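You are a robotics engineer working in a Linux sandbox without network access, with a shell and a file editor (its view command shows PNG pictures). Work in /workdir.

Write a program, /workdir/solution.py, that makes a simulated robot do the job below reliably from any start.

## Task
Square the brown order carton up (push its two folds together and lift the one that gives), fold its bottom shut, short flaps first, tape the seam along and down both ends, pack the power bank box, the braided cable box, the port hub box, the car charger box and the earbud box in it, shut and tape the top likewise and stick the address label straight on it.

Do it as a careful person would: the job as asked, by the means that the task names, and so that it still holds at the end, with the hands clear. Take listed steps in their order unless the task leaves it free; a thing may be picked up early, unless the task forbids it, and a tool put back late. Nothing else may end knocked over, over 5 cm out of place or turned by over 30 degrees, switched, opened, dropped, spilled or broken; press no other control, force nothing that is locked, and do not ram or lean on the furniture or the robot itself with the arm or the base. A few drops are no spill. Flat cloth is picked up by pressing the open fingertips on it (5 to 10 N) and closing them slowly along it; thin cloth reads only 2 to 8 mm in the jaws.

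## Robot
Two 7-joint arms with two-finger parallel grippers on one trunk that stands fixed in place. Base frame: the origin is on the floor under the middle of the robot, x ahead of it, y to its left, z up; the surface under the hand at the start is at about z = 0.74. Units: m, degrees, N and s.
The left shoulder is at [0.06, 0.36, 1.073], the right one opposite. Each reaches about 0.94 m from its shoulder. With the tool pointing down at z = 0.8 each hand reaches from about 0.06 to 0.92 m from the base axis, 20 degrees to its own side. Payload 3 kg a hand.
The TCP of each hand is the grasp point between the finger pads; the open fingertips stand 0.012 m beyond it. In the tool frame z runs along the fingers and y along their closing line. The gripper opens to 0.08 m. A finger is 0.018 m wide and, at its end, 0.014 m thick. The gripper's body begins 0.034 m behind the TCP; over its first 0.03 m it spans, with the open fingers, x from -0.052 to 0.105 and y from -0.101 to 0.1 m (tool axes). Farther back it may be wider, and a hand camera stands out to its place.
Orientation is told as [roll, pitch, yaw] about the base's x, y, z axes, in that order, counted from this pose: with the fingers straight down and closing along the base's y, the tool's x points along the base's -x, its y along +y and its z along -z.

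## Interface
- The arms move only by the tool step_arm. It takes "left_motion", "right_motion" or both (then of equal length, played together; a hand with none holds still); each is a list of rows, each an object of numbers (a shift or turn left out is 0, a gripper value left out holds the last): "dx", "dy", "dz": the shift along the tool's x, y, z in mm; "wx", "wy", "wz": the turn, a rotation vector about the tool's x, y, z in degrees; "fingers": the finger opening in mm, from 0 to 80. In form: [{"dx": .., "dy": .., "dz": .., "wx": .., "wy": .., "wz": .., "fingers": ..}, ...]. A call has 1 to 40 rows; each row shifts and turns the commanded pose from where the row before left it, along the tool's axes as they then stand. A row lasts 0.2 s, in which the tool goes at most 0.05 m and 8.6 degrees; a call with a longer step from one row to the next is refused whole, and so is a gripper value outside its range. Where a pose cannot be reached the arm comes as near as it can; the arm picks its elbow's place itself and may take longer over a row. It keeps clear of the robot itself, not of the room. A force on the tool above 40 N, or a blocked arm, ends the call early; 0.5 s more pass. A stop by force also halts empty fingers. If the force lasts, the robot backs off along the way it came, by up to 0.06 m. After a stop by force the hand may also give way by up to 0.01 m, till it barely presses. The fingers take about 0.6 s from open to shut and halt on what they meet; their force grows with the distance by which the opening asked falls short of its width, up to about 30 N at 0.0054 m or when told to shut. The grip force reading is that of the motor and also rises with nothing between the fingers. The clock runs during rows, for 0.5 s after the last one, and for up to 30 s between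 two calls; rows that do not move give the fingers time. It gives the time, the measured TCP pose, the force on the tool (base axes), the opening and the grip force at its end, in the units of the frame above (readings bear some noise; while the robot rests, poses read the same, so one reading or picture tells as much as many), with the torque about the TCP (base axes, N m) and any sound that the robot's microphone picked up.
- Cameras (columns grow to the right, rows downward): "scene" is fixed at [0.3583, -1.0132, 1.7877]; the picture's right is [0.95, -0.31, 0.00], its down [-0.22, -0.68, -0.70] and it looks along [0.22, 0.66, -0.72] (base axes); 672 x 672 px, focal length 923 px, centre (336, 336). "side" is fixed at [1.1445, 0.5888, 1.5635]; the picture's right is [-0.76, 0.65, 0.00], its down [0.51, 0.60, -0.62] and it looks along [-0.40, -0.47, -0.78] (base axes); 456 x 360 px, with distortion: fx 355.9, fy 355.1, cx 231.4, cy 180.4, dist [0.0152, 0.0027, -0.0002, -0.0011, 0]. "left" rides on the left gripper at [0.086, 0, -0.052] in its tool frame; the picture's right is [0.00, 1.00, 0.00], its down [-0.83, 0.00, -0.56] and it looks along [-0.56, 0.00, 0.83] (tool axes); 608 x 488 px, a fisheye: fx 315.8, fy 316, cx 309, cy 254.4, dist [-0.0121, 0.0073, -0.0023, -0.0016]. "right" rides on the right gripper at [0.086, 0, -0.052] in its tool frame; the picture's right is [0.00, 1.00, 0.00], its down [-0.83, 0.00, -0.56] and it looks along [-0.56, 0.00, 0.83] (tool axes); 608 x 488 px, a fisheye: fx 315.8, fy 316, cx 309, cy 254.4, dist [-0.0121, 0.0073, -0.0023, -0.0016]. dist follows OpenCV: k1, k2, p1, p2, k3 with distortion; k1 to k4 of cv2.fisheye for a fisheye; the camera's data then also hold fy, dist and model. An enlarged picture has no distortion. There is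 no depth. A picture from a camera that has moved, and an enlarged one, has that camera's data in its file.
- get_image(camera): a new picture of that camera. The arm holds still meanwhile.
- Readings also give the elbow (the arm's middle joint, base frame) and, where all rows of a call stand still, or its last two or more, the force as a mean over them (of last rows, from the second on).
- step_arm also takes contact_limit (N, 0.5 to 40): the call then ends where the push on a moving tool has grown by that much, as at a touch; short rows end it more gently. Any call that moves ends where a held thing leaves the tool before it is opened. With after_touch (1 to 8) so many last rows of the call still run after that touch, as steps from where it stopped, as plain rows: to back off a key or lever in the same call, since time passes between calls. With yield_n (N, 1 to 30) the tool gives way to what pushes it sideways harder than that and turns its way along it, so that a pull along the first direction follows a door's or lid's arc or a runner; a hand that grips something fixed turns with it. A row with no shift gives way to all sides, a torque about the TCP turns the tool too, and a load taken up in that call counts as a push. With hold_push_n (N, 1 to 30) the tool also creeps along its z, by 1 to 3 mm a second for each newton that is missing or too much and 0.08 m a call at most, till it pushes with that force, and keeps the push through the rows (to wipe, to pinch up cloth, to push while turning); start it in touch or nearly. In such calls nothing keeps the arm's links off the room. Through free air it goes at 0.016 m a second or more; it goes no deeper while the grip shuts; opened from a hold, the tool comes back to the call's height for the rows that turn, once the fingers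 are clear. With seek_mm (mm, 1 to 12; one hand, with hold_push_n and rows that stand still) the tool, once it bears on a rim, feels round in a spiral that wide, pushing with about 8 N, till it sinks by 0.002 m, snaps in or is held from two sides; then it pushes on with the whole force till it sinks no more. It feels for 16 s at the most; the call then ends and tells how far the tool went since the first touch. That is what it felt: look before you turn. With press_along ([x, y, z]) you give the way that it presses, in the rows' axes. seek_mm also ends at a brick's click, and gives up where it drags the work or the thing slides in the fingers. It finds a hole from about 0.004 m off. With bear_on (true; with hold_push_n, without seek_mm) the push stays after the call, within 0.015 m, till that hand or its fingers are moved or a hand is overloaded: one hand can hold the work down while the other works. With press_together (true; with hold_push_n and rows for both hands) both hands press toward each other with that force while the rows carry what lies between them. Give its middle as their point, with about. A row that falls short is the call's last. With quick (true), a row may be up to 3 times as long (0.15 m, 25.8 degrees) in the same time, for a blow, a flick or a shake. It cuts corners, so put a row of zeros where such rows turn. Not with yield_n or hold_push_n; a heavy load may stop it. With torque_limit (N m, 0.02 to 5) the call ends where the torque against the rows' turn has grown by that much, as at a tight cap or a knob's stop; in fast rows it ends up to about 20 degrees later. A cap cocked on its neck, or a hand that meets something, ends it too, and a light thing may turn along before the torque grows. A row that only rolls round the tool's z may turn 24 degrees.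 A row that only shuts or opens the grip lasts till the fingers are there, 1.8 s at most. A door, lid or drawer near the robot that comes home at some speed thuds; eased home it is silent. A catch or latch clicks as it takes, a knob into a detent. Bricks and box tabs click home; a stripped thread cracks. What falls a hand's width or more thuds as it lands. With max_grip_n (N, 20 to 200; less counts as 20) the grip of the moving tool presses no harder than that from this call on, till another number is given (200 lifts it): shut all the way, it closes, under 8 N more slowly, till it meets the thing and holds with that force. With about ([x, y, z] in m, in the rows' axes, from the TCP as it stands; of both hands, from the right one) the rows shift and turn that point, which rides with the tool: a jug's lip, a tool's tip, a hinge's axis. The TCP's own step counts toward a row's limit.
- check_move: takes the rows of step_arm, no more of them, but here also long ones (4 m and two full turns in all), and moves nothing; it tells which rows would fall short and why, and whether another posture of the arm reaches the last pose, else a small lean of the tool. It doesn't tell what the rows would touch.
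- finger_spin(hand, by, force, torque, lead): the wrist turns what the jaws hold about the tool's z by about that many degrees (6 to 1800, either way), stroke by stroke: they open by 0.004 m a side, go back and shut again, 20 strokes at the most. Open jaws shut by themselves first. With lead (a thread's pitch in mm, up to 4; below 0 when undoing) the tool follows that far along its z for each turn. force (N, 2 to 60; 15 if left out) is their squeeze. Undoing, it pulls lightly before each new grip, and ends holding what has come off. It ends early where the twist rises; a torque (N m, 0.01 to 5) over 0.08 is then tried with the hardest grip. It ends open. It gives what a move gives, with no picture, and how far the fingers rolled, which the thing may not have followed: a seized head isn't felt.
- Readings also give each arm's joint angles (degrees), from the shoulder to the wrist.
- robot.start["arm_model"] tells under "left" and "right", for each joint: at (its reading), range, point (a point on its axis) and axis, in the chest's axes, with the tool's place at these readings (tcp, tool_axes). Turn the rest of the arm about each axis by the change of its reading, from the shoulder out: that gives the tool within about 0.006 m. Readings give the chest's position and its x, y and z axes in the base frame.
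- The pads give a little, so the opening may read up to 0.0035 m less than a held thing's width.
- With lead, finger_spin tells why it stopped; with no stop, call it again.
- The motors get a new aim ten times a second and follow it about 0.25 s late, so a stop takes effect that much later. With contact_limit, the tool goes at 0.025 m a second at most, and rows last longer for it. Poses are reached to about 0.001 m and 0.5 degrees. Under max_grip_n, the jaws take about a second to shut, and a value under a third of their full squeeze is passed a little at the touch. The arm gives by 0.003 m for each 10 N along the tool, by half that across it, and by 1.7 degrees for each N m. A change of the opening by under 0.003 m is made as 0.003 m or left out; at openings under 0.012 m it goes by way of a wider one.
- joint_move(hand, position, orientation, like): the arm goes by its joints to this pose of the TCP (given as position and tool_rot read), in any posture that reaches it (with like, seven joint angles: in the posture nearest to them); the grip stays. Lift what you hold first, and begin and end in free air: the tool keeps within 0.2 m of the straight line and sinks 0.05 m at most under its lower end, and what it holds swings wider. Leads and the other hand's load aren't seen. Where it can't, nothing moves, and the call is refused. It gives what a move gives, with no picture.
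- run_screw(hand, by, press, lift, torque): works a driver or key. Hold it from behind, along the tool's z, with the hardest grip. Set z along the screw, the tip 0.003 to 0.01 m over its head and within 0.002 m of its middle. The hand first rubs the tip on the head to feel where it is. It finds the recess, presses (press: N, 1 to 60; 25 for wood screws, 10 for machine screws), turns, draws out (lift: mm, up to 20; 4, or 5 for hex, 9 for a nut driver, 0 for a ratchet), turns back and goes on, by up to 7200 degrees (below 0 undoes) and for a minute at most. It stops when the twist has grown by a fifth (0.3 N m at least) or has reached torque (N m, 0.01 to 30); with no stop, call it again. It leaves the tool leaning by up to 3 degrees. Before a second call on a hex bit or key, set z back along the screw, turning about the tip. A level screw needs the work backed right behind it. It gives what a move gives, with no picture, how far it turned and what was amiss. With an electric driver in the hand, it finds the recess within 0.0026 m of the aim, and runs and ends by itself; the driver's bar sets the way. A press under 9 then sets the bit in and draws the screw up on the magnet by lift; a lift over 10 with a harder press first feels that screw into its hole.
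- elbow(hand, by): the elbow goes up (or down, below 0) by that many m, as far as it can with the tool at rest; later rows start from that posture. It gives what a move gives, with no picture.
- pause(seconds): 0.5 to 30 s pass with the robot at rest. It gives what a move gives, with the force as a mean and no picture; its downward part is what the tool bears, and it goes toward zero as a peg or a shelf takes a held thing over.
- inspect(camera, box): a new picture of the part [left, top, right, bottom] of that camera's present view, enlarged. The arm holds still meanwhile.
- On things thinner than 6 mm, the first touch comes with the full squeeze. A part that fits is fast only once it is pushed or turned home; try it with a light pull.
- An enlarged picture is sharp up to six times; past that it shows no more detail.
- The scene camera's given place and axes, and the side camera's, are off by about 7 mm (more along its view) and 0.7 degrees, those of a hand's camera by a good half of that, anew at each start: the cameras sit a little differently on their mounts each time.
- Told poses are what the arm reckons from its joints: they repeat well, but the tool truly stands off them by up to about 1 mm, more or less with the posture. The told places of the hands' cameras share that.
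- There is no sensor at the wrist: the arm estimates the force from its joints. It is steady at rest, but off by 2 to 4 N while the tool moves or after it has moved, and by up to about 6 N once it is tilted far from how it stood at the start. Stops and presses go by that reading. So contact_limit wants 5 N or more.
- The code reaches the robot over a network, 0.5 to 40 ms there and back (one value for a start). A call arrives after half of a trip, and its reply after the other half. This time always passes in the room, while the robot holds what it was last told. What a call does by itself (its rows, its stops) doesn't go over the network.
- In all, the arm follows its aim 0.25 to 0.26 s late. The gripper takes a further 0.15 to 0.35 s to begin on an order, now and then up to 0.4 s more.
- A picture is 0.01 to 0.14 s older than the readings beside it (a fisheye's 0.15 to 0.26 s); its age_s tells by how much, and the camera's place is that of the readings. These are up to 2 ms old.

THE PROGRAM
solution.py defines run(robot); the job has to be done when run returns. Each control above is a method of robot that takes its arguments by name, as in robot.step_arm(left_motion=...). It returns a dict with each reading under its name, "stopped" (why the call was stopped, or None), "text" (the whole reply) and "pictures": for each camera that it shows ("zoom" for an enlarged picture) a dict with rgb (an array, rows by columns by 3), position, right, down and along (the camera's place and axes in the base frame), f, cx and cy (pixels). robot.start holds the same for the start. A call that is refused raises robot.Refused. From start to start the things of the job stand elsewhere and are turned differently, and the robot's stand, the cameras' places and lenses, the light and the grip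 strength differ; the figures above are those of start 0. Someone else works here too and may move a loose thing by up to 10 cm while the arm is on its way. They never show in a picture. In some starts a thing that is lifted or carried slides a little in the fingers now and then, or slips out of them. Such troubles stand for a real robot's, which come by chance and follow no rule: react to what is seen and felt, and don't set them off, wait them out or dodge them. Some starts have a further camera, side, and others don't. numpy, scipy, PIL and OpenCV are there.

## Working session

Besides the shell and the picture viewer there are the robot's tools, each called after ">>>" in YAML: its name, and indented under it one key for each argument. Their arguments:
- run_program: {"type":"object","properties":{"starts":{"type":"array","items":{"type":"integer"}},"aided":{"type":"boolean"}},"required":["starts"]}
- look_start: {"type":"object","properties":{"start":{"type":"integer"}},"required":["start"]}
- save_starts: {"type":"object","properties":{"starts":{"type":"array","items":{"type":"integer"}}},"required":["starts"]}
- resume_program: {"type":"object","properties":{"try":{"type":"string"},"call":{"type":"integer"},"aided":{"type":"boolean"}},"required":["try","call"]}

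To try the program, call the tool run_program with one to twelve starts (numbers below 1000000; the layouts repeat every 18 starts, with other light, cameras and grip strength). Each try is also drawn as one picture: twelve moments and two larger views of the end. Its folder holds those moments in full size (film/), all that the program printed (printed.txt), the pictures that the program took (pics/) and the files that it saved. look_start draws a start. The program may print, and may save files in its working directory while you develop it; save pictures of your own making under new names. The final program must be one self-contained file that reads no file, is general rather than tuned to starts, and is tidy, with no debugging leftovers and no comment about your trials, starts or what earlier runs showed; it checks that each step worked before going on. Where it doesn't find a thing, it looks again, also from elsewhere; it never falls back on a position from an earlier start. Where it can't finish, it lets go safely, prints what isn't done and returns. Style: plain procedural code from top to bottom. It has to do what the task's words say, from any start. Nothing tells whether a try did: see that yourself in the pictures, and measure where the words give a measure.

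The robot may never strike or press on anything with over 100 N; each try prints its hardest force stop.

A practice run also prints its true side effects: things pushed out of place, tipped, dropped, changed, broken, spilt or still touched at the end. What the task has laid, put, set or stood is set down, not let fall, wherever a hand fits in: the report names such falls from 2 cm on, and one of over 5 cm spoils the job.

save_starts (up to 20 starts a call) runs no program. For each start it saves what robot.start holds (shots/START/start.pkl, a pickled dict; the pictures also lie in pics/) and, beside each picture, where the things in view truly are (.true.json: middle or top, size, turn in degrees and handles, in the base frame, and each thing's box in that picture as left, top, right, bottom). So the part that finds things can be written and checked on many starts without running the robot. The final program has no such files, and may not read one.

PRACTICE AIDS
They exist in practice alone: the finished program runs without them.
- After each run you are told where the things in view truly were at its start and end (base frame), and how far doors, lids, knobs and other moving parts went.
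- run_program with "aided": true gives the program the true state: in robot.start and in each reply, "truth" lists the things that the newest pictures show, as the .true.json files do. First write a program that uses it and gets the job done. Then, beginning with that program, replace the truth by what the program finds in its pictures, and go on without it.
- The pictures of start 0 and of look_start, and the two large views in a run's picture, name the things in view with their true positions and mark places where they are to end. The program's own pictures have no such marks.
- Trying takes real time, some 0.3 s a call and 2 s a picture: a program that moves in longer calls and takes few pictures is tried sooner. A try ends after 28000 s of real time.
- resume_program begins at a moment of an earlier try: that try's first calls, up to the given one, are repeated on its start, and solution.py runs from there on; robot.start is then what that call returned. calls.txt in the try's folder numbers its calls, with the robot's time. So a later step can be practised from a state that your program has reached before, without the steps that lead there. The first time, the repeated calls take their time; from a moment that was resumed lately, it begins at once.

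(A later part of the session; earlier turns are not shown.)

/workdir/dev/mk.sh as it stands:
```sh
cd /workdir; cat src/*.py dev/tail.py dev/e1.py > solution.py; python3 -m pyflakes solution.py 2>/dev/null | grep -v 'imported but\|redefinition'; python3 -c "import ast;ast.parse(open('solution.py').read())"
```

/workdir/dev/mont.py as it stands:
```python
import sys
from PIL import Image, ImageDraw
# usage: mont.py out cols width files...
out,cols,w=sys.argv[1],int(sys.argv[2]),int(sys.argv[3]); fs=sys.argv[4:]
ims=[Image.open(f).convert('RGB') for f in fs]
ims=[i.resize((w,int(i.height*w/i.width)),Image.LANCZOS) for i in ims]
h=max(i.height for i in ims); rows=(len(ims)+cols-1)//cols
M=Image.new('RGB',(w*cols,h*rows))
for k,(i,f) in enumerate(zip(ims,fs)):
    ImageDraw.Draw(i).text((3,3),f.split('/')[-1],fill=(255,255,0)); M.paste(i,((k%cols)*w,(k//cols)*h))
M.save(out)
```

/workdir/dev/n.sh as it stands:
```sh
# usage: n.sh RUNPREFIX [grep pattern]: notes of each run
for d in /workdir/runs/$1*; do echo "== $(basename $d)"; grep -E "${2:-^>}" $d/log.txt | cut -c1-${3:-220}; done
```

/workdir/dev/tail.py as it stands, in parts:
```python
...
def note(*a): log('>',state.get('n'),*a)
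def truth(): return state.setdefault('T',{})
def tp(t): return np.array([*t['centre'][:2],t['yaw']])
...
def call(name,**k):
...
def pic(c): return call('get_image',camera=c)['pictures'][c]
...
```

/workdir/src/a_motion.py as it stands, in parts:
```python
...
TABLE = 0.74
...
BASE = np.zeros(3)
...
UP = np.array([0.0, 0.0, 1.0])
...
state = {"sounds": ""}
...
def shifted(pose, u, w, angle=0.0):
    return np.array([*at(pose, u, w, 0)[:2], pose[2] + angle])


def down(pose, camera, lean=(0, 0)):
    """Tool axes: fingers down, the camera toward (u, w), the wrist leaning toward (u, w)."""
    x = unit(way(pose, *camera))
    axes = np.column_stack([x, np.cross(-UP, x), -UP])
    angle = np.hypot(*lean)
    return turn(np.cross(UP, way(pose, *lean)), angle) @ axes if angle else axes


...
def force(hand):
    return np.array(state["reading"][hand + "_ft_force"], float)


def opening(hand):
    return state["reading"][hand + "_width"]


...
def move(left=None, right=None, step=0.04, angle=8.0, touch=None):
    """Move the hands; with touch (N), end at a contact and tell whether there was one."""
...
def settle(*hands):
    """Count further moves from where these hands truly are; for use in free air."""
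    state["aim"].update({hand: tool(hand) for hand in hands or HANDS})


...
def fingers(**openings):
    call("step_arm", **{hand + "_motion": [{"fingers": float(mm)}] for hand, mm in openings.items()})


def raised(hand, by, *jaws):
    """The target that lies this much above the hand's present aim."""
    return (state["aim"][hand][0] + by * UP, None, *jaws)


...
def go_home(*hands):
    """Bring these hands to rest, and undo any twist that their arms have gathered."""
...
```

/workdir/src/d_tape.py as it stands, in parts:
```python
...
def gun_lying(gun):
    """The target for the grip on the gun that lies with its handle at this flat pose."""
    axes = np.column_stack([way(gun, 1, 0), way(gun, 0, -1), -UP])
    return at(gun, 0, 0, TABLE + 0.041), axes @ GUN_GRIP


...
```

>>> run_program:
  starts: [0,2,3,10]
  aided: true

```text
start 0: the program ran to its end; ended at 108 s after 99 calls; force stops 0; side effects: none; picture: runs/083_start0/film.png
truly, at the start (base frame, m): brown order carton middle [0.676, 0.099, 0.742], turned -82.0 degrees; power bank box middle [0.847, 0.296, 0.758], turned -2.0 degrees; brown order carton inside top [0.632, 0.093, 0.833], turned -82.0 degrees; braided cable box middle [0.845, 0.41, 0.753], turned -23.0 degrees; port hub box middle [0.827, -0.249, 0.754], turned -11.0 degrees; car charger box middle [0.639, 0.381, 0.758], turned -18.0 degrees; earbud box middle [0.653, 0.289, 0.759], turned 13.0 degrees; address label middle [0.817, -0.425, 0.815], turned -60.0 degrees; brown order carton back wall middle [0.7, -0.08, 0.752], turned to 178.0 degrees (shut 90.0, open 0.0); brown order carton back bottom flap middle [0.605, -0.092, 0.752], turned to 0.0 degrees (shut 90.0, open 0.0); brown order carton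 right bottom flap middle [0.614, -0.132, 0.745], turned to -0.0 degrees (shut 90.0, open 0.0); brown order carton right wall middle [0.706, -0.12, 0.745], turned to 2.0 degrees (shut 90.0, open 0.0); brown order carton left bottom flap middle [0.579, 0.126, 0.749], turned to 0.0 degrees (shut 90.0, open 0.0); brown order carton right top flap middle [0.797, -0.107, 0.745], turned to -0.0 degrees (shut 90.0, open 0.0); brown order carton back top flap middle [0.796, -0.067, 0.752], turned to 0.0 degrees (shut 90.0, open 0.0); brown order carton front bottom flap middle [0.581, 0.086, 0.742], turned to 0.0 degrees (shut 90.0, open 0.0)
truly, at the end (base frame, m): brown order carton middle [0.676, 0.112, 0.742], turned -83.0 degrees; power bank box middle [0.847, 0.296, 0.758], turned -2.0 degrees; brown order carton inside top [0.632, 0.106, 0.833], turned -83.0 degrees; braided cable box middle [0.845, 0.41, 0.753], turned -23.0 degrees; port hub box middle [0.827, -0.249, 0.754], turned -11.0 degrees; car charger box middle [0.639, 0.381, 0.758], turned -18.0 degrees; earbud box middle [0.653, 0.289, 0.759], turned 13.0 degrees; address label middle [0.817, -0.425, 0.815], turned -60.0 degrees; red tape gun middle [0.619, -0.4, 0.769], turned 93.0 degrees; brown order carton left wall middle [0.671, 0.152, 0.749], turned to 2.0 degrees (shut 90.0, open 0.0); brown order carton left bottom flap middle [0.579, 0.14, 0.749], turned to 0.0 degrees (shut 90.0, open 0.0); brown order carton right bottom flap middle [0.612, -0.118, 0.745], turned to 0.0 degrees (shut 90.0, open 0.0)
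truly, parts that move: brown order carton back wall turns from 90 (shut) to 0 (open) degrees: 178 at the start, 178 to 178 on the way, 178 at the end; brown order carton back bottom flap turns from 90 (shut) to 0 (open) degrees: 0 at the start, 0 to 0 on the way, 0 at the end; brown order carton right bottom flap turns from 90 (shut) to 0 (open) degrees: -0 at the start, -0 to -0 on the way, 0 at the end; brown order carton right wall turns from 90 (shut) to 0 (open) degrees: 2 at the start, 2 to 2 on the way, 2 at the end; brown order carton left bottom flap turns from 90 (shut) to 0 (open) degrees: 0 at the start, 0 to 0 on the way, 0 at the end; brown order carton right top flap turns from 90 (shut) to 0 (open) degrees: -0 at the start, -0 to -0 on the way, 0 at the end; brown order carton back top flap turns from 90 (shut) to 0 (open) degrees: 0 at the start, 0 to 0 on the way, 0 at the end; brown order carton front bottom flap turns from 90 (shut) to 0 (open) degrees: 0 at the start, 0 to 0 on the way, 0 at the end
Not done: squaring the carton up, shutting and taping its bottom, turning it over, packing the boxes, shutting and taping its top, sticking the label on. The reason: the carton did not open.

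start 2: the program ran to its end; ended at 27 s after 28 calls; force stops 0; side effects: none; picture: runs/083_start2/film.png
truly, at the start (base frame, m): brown order carton middle [0.707, 0.053, 0.742], turned -83.0 degrees; power bank box middle [0.861, 0.281, 0.758], turned 3.0 degrees; brown order carton inside top [0.663, 0.047, 0.833], turned -83.0 degrees; braided cable box middle [0.85, 0.413, 0.753], turned -32.0 degrees; port hub box middle [0.905, -0.258, 0.754], turned 9.0 degrees; car charger box middle [0.661, 0.368, 0.758], turned -11.0 degrees; earbud box middle [0.63, 0.263, 0.759], turned 26.0 degrees; address label middle [0.899, -0.394, 0.815], turned -120.0 degrees; red tape gun middle [0.627, -0.424, 0.769], turned 90.0 degrees
truly, at the end (base frame, m): brown order carton middle [0.707, 0.053, 0.742], turned -83.0 degrees; power bank box middle [0.861, 0.281, 0.758], turned 3.0 degrees; brown order carton inside top [0.663, 0.047, 0.833], turned -83.0 degrees; braided cable box middle [0.85, 0.413, 0.753], turned -32.0 degrees; port hub box middle [0.905, -0.258, 0.754], turned 9.0 degrees; car charger box middle [0.661, 0.368, 0.758], turned -11.0 degrees; earbud box middle [0.63, 0.263, 0.759], turned 26.0 degrees; address label middle [0.899, -0.394, 0.815], turned -120.0 degrees; red tape gun middle [0.627, -0.424, 0.769], turned 90.0 degrees; brown order carton right bottom flap middle [0.643, -0.177, 0.745], turned to -0.0 degrees (shut 90.0, open 0.0); brown order carton back bottom flap middle [0.634, -0.138, 0.752], turned to 0.0 degrees (shut 90.0, open 0.0); brown order carton right wall middle [0.735, -0.165, 0.745], turned to 2.0 degrees (shut 90.0, open 0.0)
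truly, parts that move: brown order carton right bottom flap turns from 90 (shut) to 0 (open) degrees: -0 at the start, -0 to -0 on the way, -0 at the end; brown order carton back bottom flap turns from 90 (shut) to 0 (open) degrees: 0 at the start, 0 to 0 on the way, 0 at the end; brown order carton right wall turns from 90 (shut) to 0 (open) degrees: 2 at the start, 2 to 2 on the way, 2 at the end; brown order carton back wall turns from 90 (shut) to 0 (open) degrees: 178 at the start, 178 to 178 on the way, 178 at the end; brown order carton left wall turns from 90 (shut) to 0 (open) degrees: 2 at the start, 2 to 2 on the way, 2 at the end; brown order carton left top flap turns from 90 (shut) to 0 (open) degrees: 0 at the start, 0 to 0 on the way, 0 at the end; brown order carton left bottom flap turns from 90 (shut) to 0 (open) degrees: 0 at the start, 0 to 0 on the way, 0 at the end; brown order carton front top flap turns from 90 (shut) to 0 (open) degrees: 0 at the start, 0 to 0 on the way, 0 at the end
Not done: squaring the carton up, shutting and taping its bottom, turning it over, packing the boxes, shutting and taping its top, sticking the label on. The reason: a move fell short (out of reach).

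start 3: the program ran to its end; ended at 98 s after 86 calls; force stops 0; side effects: none; picture: runs/083_start3/film.png
truly, at the start (base frame, m): brown order carton middle [0.696, 0.085, 0.742], turned -87.0 degrees; power bank box middle [0.819, 0.278, 0.758], turned -3.0 degrees; brown order carton inside top [0.651, 0.083, 0.833], turned -87.0 degrees; braided cable box middle [0.884, 0.401, 0.753], turned 11.0 degrees; port hub box middle [0.779, -0.251, 0.754], turned -1.0 degrees; car charger box middle [0.679, 0.394, 0.758], turned -25.0 degrees; earbud box middle [0.647, 0.268, 0.759], turned 9.0 degrees; address label middle [0.784, -0.434, 0.815], turned -105.0 degrees; brown order carton back bottom flap middle [0.609, -0.099, 0.752], turned to 0.0 degrees (shut 90.0, open 0.0); brown order carton left bottom flap middle [0.602, 0.121, 0.749], turned to 0.0 degrees (shut 90.0, open 0.0); brown order carton back wall middle [0.705, -0.095, 0.752], turned to 178.0 degrees (shut 90.0, open 0.0); brown order carton left wall middle [0.694, 0.125, 0.749], turned to 2.0 degrees (shut 90.0, open 0.0); brown order carton front bottom flap middle [0.6, 0.08, 0.742], turned to 0.0 degrees (shut 90.0, open 0.0); red tape gun middle [0.635, -0.422, 0.769], turned 90.0 degrees; brown order carton left top flap middle [0.786, 0.13, 0.749], turned to 0.0 degrees (shut 90.0, open 0.0); brown order carton back top flap middle [0.801, -0.09, 0.752], turned to 0.0 degrees (shut 90.0, open 0.0)
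truly, at the end (base frame, m): brown order carton middle [0.696, 0.085, 0.742], turned -87.0 degrees; power bank box middle [0.819, 0.278, 0.758], turned -3.0 degrees; brown order carton inside top [0.651, 0.083, 0.833], turned -87.0 degrees; braided cable box middle [0.884, 0.401, 0.753], turned 11.0 degrees; port hub box middle [0.779, -0.251, 0.754], turned -1.0 degrees; car charger box middle [0.679, 0.394, 0.758], turned -25.0 degrees; earbud box middle [0.647, 0.268, 0.759], turned 9.0 degrees; address label middle [0.784, -0.434, 0.815], turned -105.0 degrees; red tape gun middle [0.635, -0.422, 0.769], turned 90.0 degrees; brown order carton right bottom flap middle [0.614, -0.139, 0.745], turned to -0.0 degrees (shut 90.0, open 0.0); brown order carton left bottom flap middle [0.602, 0.121, 0.749], turned to 0.0 degrees (shut 90.0, open 0.0); brown order carton left wall middle [0.694, 0.125, 0.749], turned to 2.0 degrees (shut 90.0, open 0.0); brown order carton back bottom flap middle [0.609, -0.099, 0.752], turned to 0.0 degrees (shut 90.0, open 0.0)
truly, parts that move: brown order carton back bottom flap turns from 90 (shut) to 0 (open) degrees: 0 at the start, 0 to 0 on the way, 0 at the end; brown order carton left bottom flap turns from 90 (shut) to 0 (open) degrees: 0 at the start, 0 to 0 on the way, 0 at the end; brown order carton back wall turns from 90 (shut) to 0 (open) degrees: 178 at the start, 178 to 178 on the way, 178 at the end; brown order carton left wall turns from 90 (shut) to 0 (open) degrees: 2 at the start, 2 to 2 on the way, 2 at the end; brown order carton front bottom flap turns from 90 (shut) to 0 (open) degrees: 0 at the start, 0 to 0 on the way, 0 at the end; brown order carton left top flap turns from 90 (shut) to 0 (open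) degrees: 0 at the start, 0 to 0 on the way, 0 at the end; brown order carton back top flap turns from 90 (shut) to 0 (open) degrees: 0 at the start, 0 to 0 on the way, 0 at the end; brown order carton right bottom flap turns from 90 (shut) to 0 (open) degrees: -0 at the start, -0 to -0 on the way, -0 at the end
Not done: squaring the carton up, shutting and taping its bottom, turning it over, packing the boxes, shutting and taping its top, sticking the label on. The reason: the carton did not open.

start 10: the program ran to its end; ended at 332 s after 171 calls; force stops 0; side effects: none; picture: runs/083_start10/film.png
truly, at the start (base frame, m): brown order carton middle [0.692, 0.07, 0.742], turned -98.0 degrees; power bank box middle [0.83, 0.278, 0.758], turned 3.0 degrees; brown order carton inside top [0.648, 0.075, 0.833], turned -98.0 degrees; braided cable box middle [0.865, 0.368, 0.753], turned 5.0 degrees; port hub box middle [0.883, -0.16, 0.754], turned -7.0 degrees; car charger box middle [0.693, 0.39, 0.758], turned 9.0 degrees; earbud box middle [0.686, 0.273, 0.759], turned -19.0 degrees; address label middle [0.797, -0.447, 0.815], turned -111.0 degrees; brown order carton right bottom flap middle [0.571, -0.136, 0.745], turned to -0.0 degrees (shut 90.0, open 0.0); brown order carton back bottom flap middle [0.573, -0.096, 0.752], turned to 0.0 degrees (shut 90.0, open 0.0); brown order carton right wall middle [0.663, -0.149, 0.745], turned to 2.0 degrees (shut 90.0, open 0.0); brown order carton back wall middle [0.668, -0.109, 0.752], turned to 178.0 degrees (shut 90.0, open 0.0); brown order carton left bottom flap middle [0.606, 0.122, 0.749], turned to 0.0 degrees (shut 90.0, open 0.0); brown order carton front bottom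 flap middle [0.597, 0.082, 0.742], turned to 0.0 degrees (shut 90.0, open 0.0); brown order carton right top flap middle [0.755, -0.161, 0.745], turned to -0.0 degrees (shut 90.0, open 0.0); brown order carton left wall middle [0.698, 0.109, 0.749], turned to 2.0 degrees (shut 90.0, open 0.0)
truly, at the end (base frame, m): brown order carton middle [0.623, -0.116, 0.881], turned -30.0 degrees; power bank box middle [0.83, 0.278, 0.758], turned 3.0 degrees; braided cable box middle [0.865, 0.368, 0.753], turned 5.0 degrees; port hub box middle [0.891, -0.179, 0.754], turned 4.0 degrees; car charger box middle [0.693, 0.39, 0.758], turned 9.0 degrees; earbud box middle [0.686, 0.273, 0.759], turned -19.0 degrees; address label middle [0.797, -0.447, 0.815], turned -111.0 degrees; brown order carton front bottom flap middle [0.642, -0.085, 0.96], turned to 53.1 degrees (shut 90.0, open 0.0); brown order carton back bottom flap middle [0.702, 0.008, 0.96], turned to 53.1 degrees (shut 90.0, open 0.0); brown order carton right bottom flap middle [0.747, -0.081, 0.929], turned to 88.9 degrees (shut 90.0, open 0.0); brown order carton left bottom flap middle [0.597, 0.004, 0.929], turned to 88.9 degrees (shut 90.0, open 0.0); brown order carton left wall middle [0.558, 0.029, 0.881], turned to 88.2 degrees (shut 90.0, open 0.0); brown order carton back wall middle [0.721, 0.039, 0.881], turned to 91.8 degrees (shut 90.0, open 0.0); brown order carton right wall middle [0.786, -0.105, 0.881], turned to 88.2 degrees (shut 90.0, open 0.0); brown order carton front top flap middle [0.624, -0.115, 0.785], turned to 1.3 degrees (shut 90.0, open 0.0); brown order carton left top flap middle [0.558, 0.029, 0.789], turned to 0.0 degrees (shut 90.0, open 0.0)
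truly, parts that move: brown order carton right bottom flap turns from 90 (shut) to 0 (open) degrees: -0 at the start, -0.7 to 101.2 on the way, 88.9 at the end; brown order carton back bottom flap turns from 90 (shut) to 0 (open) degrees: 0 at the start, -70.9 to 90.3 on the way, 53.1 at the end; brown order carton right wall turns from 90 (shut) to 0 (open) degrees: 2 at the start, 2 to 131.4 on the way, 88.2 at the end; brown order carton back wall turns from 90 (shut) to 0 (open) degrees: 178 at the start, 48.6 to 178 on the way, 91.8 at the end; brown order carton left bottom flap turns from 90 (shut) to 0 (open) degrees: 0 at the start, 0 to 101.8 on the way, 88.9 at the end; brown order carton front bottom flap turns from 90 (shut) to 0 (open) degrees: 0 at the start, -72.3 to 90.3 on the way, 53.1 at the end; brown order carton right top flap turns from 90 (shut) to 0 (open) degrees: -0 at the start, -0 to -0 on the way, -0 at the end; brown order carton left wall turns from 90 (shut) to 0 (open) degrees: 2 at the start, 2 to 131.4 on the way, 88.2 at the end
Not done: shutting and taping its bottom, turning it over, packing the boxes, shutting and taping its top, sticking the label on. The reason: the tape did not take on the carton's end.
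```

```bash
cd /workdir; sh dev/n.sh 083 '^>|!' 230
```

```text
== 083_start0
> 9 lying [  0.671   0.095 -81.946] -1.7 err [-5.5 -3.8  0.1] [0.72, 0.71] lW=2
> 25 mounts 0.88 [ 1.2  5.5 -8.9 -0.2  0.2 -0.4] [-1.7  2.8  9.6 -0.4 -0.2 -0.4] [-0.1 -0.6  0.2]
> 29 gun [ 0.639 -0.443 92.962] err [ 0.8  0.7 -0. ] [0.87, 0.7, 0.48, 0.66]
> 34 lying [  0.676   0.1   -81.899] 1.9 err [-0.3  0.5  0.1] [0.99, 0.45, 0.99, 0.33] lW=2
> 47 lying [  0.675   0.113 -82.363] 1.9 err [-0.6  0.6  0.6] [0.98, 0.98] lW=2
> 51 FAILED the carton has moved
> 60 lying [  0.675   0.113 -82.346] 1.9 err [-0.6  0.7  0.7] [0.97, 0.5, 0.97, 0.3] lW=2
> 64 FAILED the carton has moved
> 73 lying [  0.676   0.113 -82.383] 2.0 err [-0.5  0.6  0.6] [0.98, 0.5, 0.98, 0.32] lW=2
> 77 FAILED the carton has moved
> 86 lying [  0.675   0.112 -82.375] 1.9 err [-0.6  0.5  0.6] [0.97, 0.49, 0.98, 0.31] lW=2
> 90 FAILED the carton has moved
> 94 FAILED the carton did not open
== 083_start10
> 9 lying [  0.695   0.06  -98.029] 0.5 err [ 2.8 -9.8 -0. ] [0.75, 0.75] 
> 25 mounts 0.89 [ 0.   1.  -0.9 -0.1 -0.3 -0.5] [ 1.3 -0.4  3.8 -0.8  0.5 -0.2] [-0.2 -1.8  0.4]
> 29 gun [ 0.683 -0.489 90.873] err [ 1.4 -0.1  1.9] [0.83, 0.62, 0.42]
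> 34 lying [  0.692   0.068 -97.694] 2.3 err [-0.2 -1.8  0.3] [0.95, 0.95, 0.95, 0.15] 
> 38 FAILED the carton has moved
> 47 lying [  0.692   0.068 -97.702] 2.7 err [-0.1 -1.9  0.3] [0.94, 0.95, 0.94, 0.27] 
> 51 FAILED the carton has moved
> 60 lying [  0.692   0.068 -97.698] 2.3 err [-0.2 -1.6  0.3] [0.95, 0.95, 0.95, 0.15] 
> 77 lying [  0.678  -0.034 -97.46 ] 48.5 err [-1.3 -0.4  0.5] [0.98, 0.97, 0.21, 0.21] 
> 93 see [  0.67   -0.044 -29.725] err [ 0.5 -1.5  0.3] 89 [-1. -4. -1. -1.] [0.87] fT=2 lW=89 rB=-1
> 102 see [  0.67   -0.044 -29.681] err [ 1.4 -2.4  0.3] 89 [ -1. -38.   0. -40.] [0.84, 0.74] bB=-39 fB=-40 fT=1 lW=88 rB=-1
> 112 see [  0.671  -0.044 -30.414] err [ 2.7 -3.2  0.6] 88 [ 60. -38.  59. -38.] [0.89, 0.69] bB=-39 fB=-39 fT=1 lB=60 lW=88 rB=60
> 126 see [  0.672  -0.04  -30.493] err [ 2.  -2.8  0.5] 88 [90. 51. 90. 52.] [0.94, 0.7] bB=52 fB=53 fT=1 lB=89 lW=88 rB=89
> 138 label [  0.796  -0.45  -21.441] err [-0.6 -2.5 -0.4] [1.0, 0.5, 0.47, 0.31]
> 141 gun [ 0.683 -0.489 90.848] err [ 1.3 -0.4  1.8] [0.86, 0.62, 0.41]
> 144 gun [ 0.681 -0.489 89.967] err [-0.5 -0.2  1. ] [0.89, 0.51, 0.51]
> 152 gun w 0.0218 23.1 {'name': 'red tape gun', 'centre': [0.664, -0.454, 0.949], 'size': [0.307, 0.125, 0.058], 'yaw': 90.0, 'tilt': 28, 'foot_top_z': [0.85, 1.047], 'handles': [[0.682, -0.536, 0.993]]}
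> 166 FAILED the tape did not take on the carton's end
#167 back_off:231 t324 L(-2,1,21)w79.2 [0.596 0.005 0.948] q[-1, 22, 34, 119, -30, 23, 24] R(-2,-0,4)w36.0 [ 0.909 -0.2    1.038] q[0, 53, 3, 69, 123, 65, 74] bB=90 fB=90 fT=2 lB=90 lW=88 rB=90 !['heard: thud']
#170 go_home:218 t332 L(-1,-3,2)w79.9 [0.612 0.194 1.12 ] q[-25, -1, 38, 115, 17, 58, -54] R(-1,-1,2)w79.8 [ 0.67  -0.251  1.123] q[-34, 19, 52, 93, 163, -32, 95] bB=53 fB=53 fT=1 lB=89 lW=88 rB=89 !['right hand out of reach, appr
> 170 FAILED a move fell short (out of reach)
== 083_start2
> 9 lying [  0.709   0.047 -82.584] 4.5 err [ 1.5 -6.5  0.4] [0.8, 0.76] 
#22 tune_cameras:547 t19 L(1,1,-1)w79.9 [0.794 0.117 1.041] q[16, 72, 34, 6, -33, 102, -86] R(-1,2,2)w79.9 [ 0.783 -0.203  1.039] q[-1, 39, 20, 67, -13, 75, -95] lW=2 !['left hand out of reach, approached as far as the arm can: ro
> 22 FAILED a move fell short (out of reach)
== 083_start3
> 9 lying [  0.702   0.083 -87.405] 3.9 err [ 6.3 -1.8 -0.4] [0.75, 0.77] lW=2
> 25 mounts 0.89 [-1.5  0.8 -6.2  0.7 -0.4  0.1] [ 3.9 -3.9 -6.5  0.1  0.2  0.3] [-0.1 -1.6 -0.7]
> 29 gun [ 0.648 -0.466 89.41 ] err [-4.  -0.3 -0.6] [0.95, 0.68, 0.49]
> 34 lying [  0.695   0.083 -87.599] 2.4 err [-0.5 -1.8 -0.6] [0.96, 0.44, 0.96, 0.45] lW=2
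> 38 FAILED the carton has moved
> 47 lying [  0.696   0.083 -87.638] 2.3 err [-0.3 -1.9 -0.6] [0.95, 0.49, 0.95, 0.49] lW=2
> 51 FAILED the carton has moved
> 60 lying [  0.696   0.083 -87.621] 2.3 err [-0.4 -2.1 -0.6] [0.94, 0.47, 0.94, 0.48] lW=2
> 64 FAILED the carton has moved
> 73 lying [  0.696   0.083 -87.632] 2.3 err [-0.4 -2.  -0.6] [0.95, 0.42, 0.95, 0.42] lW=2
> 77 FAILED the carton has moved
> 81 FAILED the carton did not open
```

```bash
cd /workdir && sed -n '/^#143/,/^#167/p' runs/083_start10/log.txt | cut -c1-150; ls runs/083_start10/pics | grep png | tr '\n' ' '; python3 dev/mont.py v/a.png 3 600 runs/083_start10/pics/{037_left,038_right,144_right,152_right}.png runs/083_start0/pics/{050_left,051_right}.png
```

```text
#143 look:248 t277 L(-2,1,21)w79.0 bB=90 fB=90 lB=90 lW=88 rB=90
> 144 gun [ 0.681 -0.489 89.967] err [-0.5 -0.2  1. ] [0.89, 0.51, 0.51]
#145 take_gun:851 t278 L(-2,1,22)w79.0 R(0,-1,0)w45.5 [ 0.68  -0.489  0.822] q[10, 35, -20, 116, -6, 20, -89] bB=90 fB=90 lB=90 lW=88
#146 take_gun:853 t281 L(-3,1,22)w79.0 R(1,-1,-1)w45.5 [ 0.681 -0.488  0.781] q[9, 40, -19, 114, -5, 16, -88] bB=90 fB=90 lB=90 lW=88
#147 take_gun:855 t282 L(-2,0,21)w79.0 R(-0,-1,2)w24.1 [ 0.681 -0.488  0.782] q[9, 40, -19, 114, -5, 17, -88] bB=90 fB=90 lB=90 lW=88
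#148 take_gun:856 t283 L(-2,0,22)w79.0 R(1,1,-5)w22.0 [ 0.681 -0.488  0.791] q[8, 40, -18, 109, -6, 30, -90] bB=90 fB=90 lB=90 lW=88
#149 grip:620 t284 L(-2,0,21)w79.0 R(1,1,-5)w21.8 [ 0.682 -0.488  0.791] q[8, 40, -18, 109, -6, 30, -90] bB=90 fB=90 lB=90 lW=88
#150 take_gun:859 t286 L(-1,0,21)w79.0 R(-0,-0,-5)w21.8 [ 0.681 -0.488  0.982] q[12, 20, -22, 108, -9, 51, -92] bB=90 fB=90 lB=90 lW=88 rB=90
#151 look:248 t287 L(-2,0,21)w79.0 bB=90 fB=90 lB=90 lW=88 rB=90
> 152 gun w 0.0218 23.1 {'name': 'red tape gun', 'centre': [0.664, -0.454, 0.949], 'size': [0.307, 0.125, 0.058], 'yaw': 90.0, 'tilt': 28, 'foot_top_z
#153 tape_seam:946 t296 L(-2,-0,22)w79.1 R(-1,0,-1)w21.8 [ 0.863 -0.201  1.125] q[1, 41, -2, 77, 110, 73, 57] bB=90 fB=90 lB=90 lW=88 rB=90
#154 tape_seam:946 t297 L(-2,0,21)w79.1 R(-1,-0,-0)w21.8 [ 0.888 -0.188  1.123] q[1, 43, 2, 75, 122, 66, 64] bB=90 fB=90 lB=90 lW=88 rB=90
#155 roll:877 t299 L(-3,1,22)w79.2 R(-1,0,0)w21.8 [ 0.911 -0.2    1.01 ] q[0, 56, 2, 68, 124, 66, 73] bB=90 fB=90 lB=90 lW=88 rB=90
#156 roll:877 t301 L(-2,0,22)w79.2 R(2,-2,-0)w23.2 [ 0.898 -0.195  1.013] q[1, 50, 4, 76, 128, 61, 84] bB=90 fB=90 lB=90 lW=88 rB=90
#157 roll:877 t303 L(-2,1,22)w79.2 R(-2,1,-2)w22.0 [ 0.896 -0.192  1.036] q[0, 48, 4, 77, 126, 59, 89] bB=90 fB=90 lB=90 lW=88 rB=90
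#158 roll:877 t306 L(-2,1,21)w79.2 R(-2,1,-1)w21.8 [ 0.909 -0.201  1.036] q[0, 53, 2, 70, 124, 65, 74] bB=90 fB=90 lB=90 lW=88 rB=90
#159 roll:877 t307 L(-1,1,21)w79.2 R(-2,2,-0)w21.8 [ 0.909 -0.2    1.01 ] q[0, 56, 3, 69, 124, 66, 72] bB=90 fB=90 lB=90 lW=88 rB=90
#160 roll:877 t309 L(-2,1,21)w79.2 R(2,-3,-0)w24.1 [ 0.898 -0.196  1.013] q[0, 50, 4, 76, 127, 60, 87] bB=90 fB=90 lB=90 lW=88 rB=90
#161 roll:877 t312 L(-3,1,22)w79.2 R(-2,1,-2)w21.8 [ 0.896 -0.193  1.037] q[0, 47, 5, 77, 125, 58, 92] bB=90 fB=90 lB=90 lW=88 rB=90
#162 roll:877 t314 L(-2,1,22)w79.2 R(-2,1,-1)w21.8 [ 0.909 -0.201  1.037] q[0, 53, 3, 70, 123, 65, 74] bB=90 fB=90 lB=90 lW=88 rB=90
#163 roll:877 t315 L(-2,1,22)w79.2 R(-2,1,-1)w21.8 [ 0.909 -0.201  1.011] q[0, 56, 3, 69, 124, 65, 72] bB=90 fB=90 lB=90 lW=88 rB=90
#164 roll:877 t318 L(-2,0,21)w79.2 R(-3,0,-1)w22.0 [ 0.896 -0.193  1.012] q[0, 50, 5, 76, 126, 59, 90] bB=90 fB=90 lB=90 lW=88 rB=90
#165 roll:877 t320 L(-2,1,21)w79.2 R(-3,0,-2)w22.0 [ 0.896 -0.193  1.037] q[0, 47, 6, 77, 126, 57, 95] bB=90 fB=90 lB=90 lW=88 rB=90
#166 roll:877 t323 L(-2,1,22)w79.2 R(-2,-0,-2)w22.0 [ 0.909 -0.2    1.037] q[0, 53, 3, 69, 123, 65, 74] bB=90 fB=90 lB=90 lW=88 rB=90
> 166 FAILED the tape did not take on the carton's end
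#167 back_off:231 t324 L(-2,1,21)w79.2 [0.596 0.005 0.948] q[-1, 22, 34, 119, -30, 23, 24] R(-2,-0,4)w36.0 [ 0.909 -0.2    1.038] q[0, 53, 3, 69, 123,
000_left.png 000_right.png 000_scene.png 000_side.png 003_left.png 004_right.png 009_left.png 010_right.png 014_left.png 015_right.png 018_left.png 019_right.png 023_left.png 024_right.png 027_left.png 028_right.png 033_right.png 038_left.png 039_right.png 043_left.png 044_right.png 053_left.png 054_right.png 058_left.png 059_right.png 069_left.png 070_right.png 073_left.png 074_right.png 090_left.png 091_right.png 111_left.png 112_right.png 122_left.png 123_right.png 135_left.png 136_right.png 152_left.png 153_right.png 166_right.png 169_right.png 172_right.png 181_right.png 203_scene.png Traceback (most recent call last):
  File "/workdir/dev/mont.py", line 5, in <module>
    ims=[Image.open(f).convert('RGB') for f in fs]
         ~~~~~~~~~~^^^
    fp = builtins.open(filename, "rb")
FileNotFoundError: [Errno 2] No such file or directory: 'runs/083_start10/pics/037_left.png'
```

View /workdir/v/a.png

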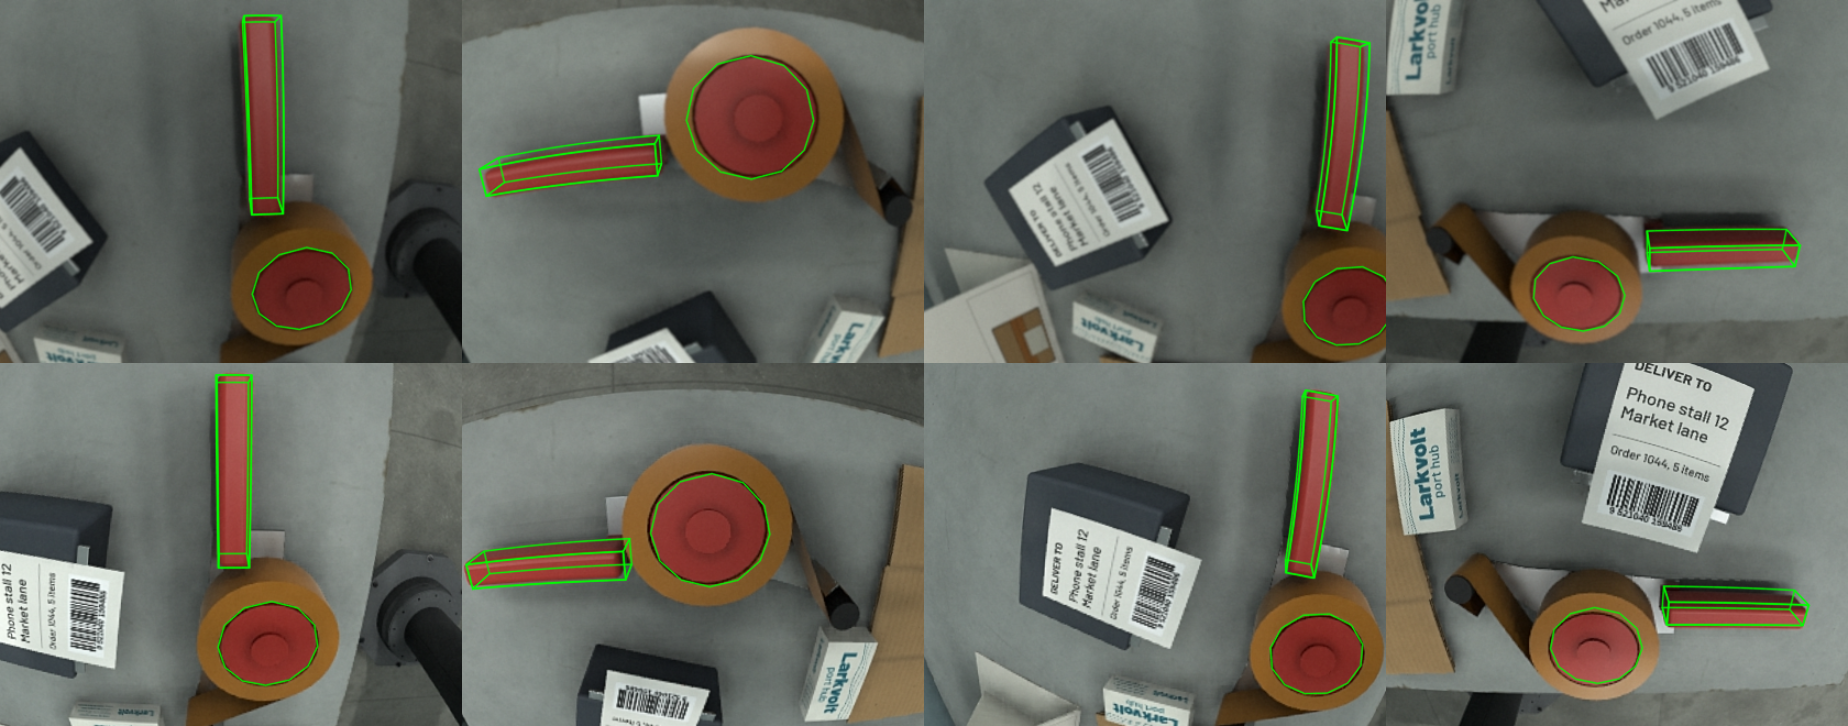

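```bash
cd /workdir && python3 dev/mont.py v/a.png 3 600 runs/083_start10/pics/{043_left,044_right,172_right,181_right,152_left,153_right}.png; head -12 runs/083_start10/calls.txt | cut -c1-120; df -h /workdir | tail -1
```

```text
1 2.6 s step_arm
2 3.6 s pause
3 3.6 s get_image
4 3.6 s get_image
5 4.4 s step_arm
6 5.1 s step_arm
7 6.1 s pause
8 6.2 s get_image
9 6.2 s get_image
10 9.4 s step_arm
11 10.4 s pause
12 10.5 s get_image
/dev/vda        252G  2.4G   79G   3% /
```

View /workdir/v/a.png

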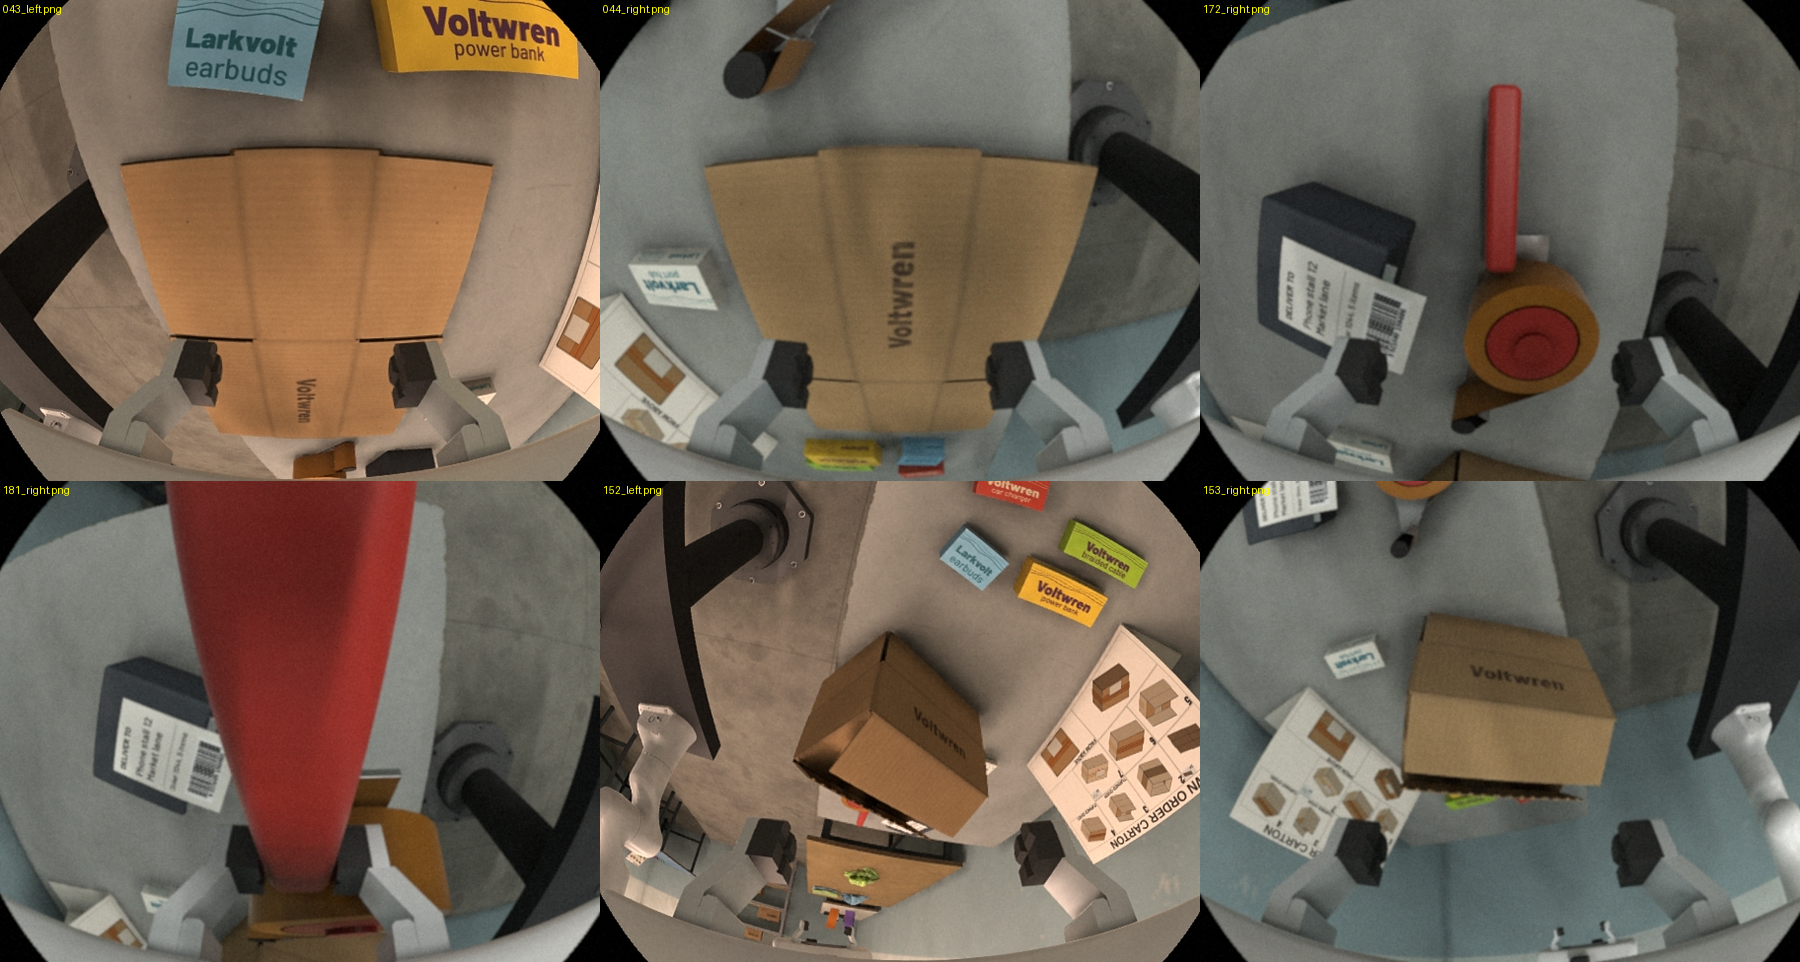

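```bash
cd /workdir && cat > dev/e1.py <<'EOF'
def main(robot):
    state.update(robot=robot, reading=robot.start, aim={}); settle(); go_home()
    def G():
        pic('right'); t=truth()['red tape gun']; return t
    move(right=(np.array([.66,-.44,.95]),down(BASE,(0,-1)),80))
    for z,u in((.030,.004),(.030,0),(.030,-.008),(.030,-.016),(.030,-.026),(.041,0)):
        t=G(); g=shifted(tp(t),-.0442+u,-.0172); p,a=gun_lying(g); p[2]=TABLE+z
        move(right=(p+.05*UP,a,40)); settle('right'); hit=move(right=(p,a),step=.005,touch=6); fingers(right=0)
        move(right=raised('right',.06),step=.02); call('pause',seconds=4); pic('scene'); t=truth()['red tape gun']
        note(z,u,hit,state['reading']['right_gripper_force'],opening('right'),t['tilt'],t['centre'],state['reading']['right_moment'],force('right'))
        if u==.004: pic('right')
        move(right=(p+.001*UP,a),step=.005); fingers(right=40); move(right=raised('right',.15))
EOF
sh dev/mk.sh
```

```text
(no output)
```

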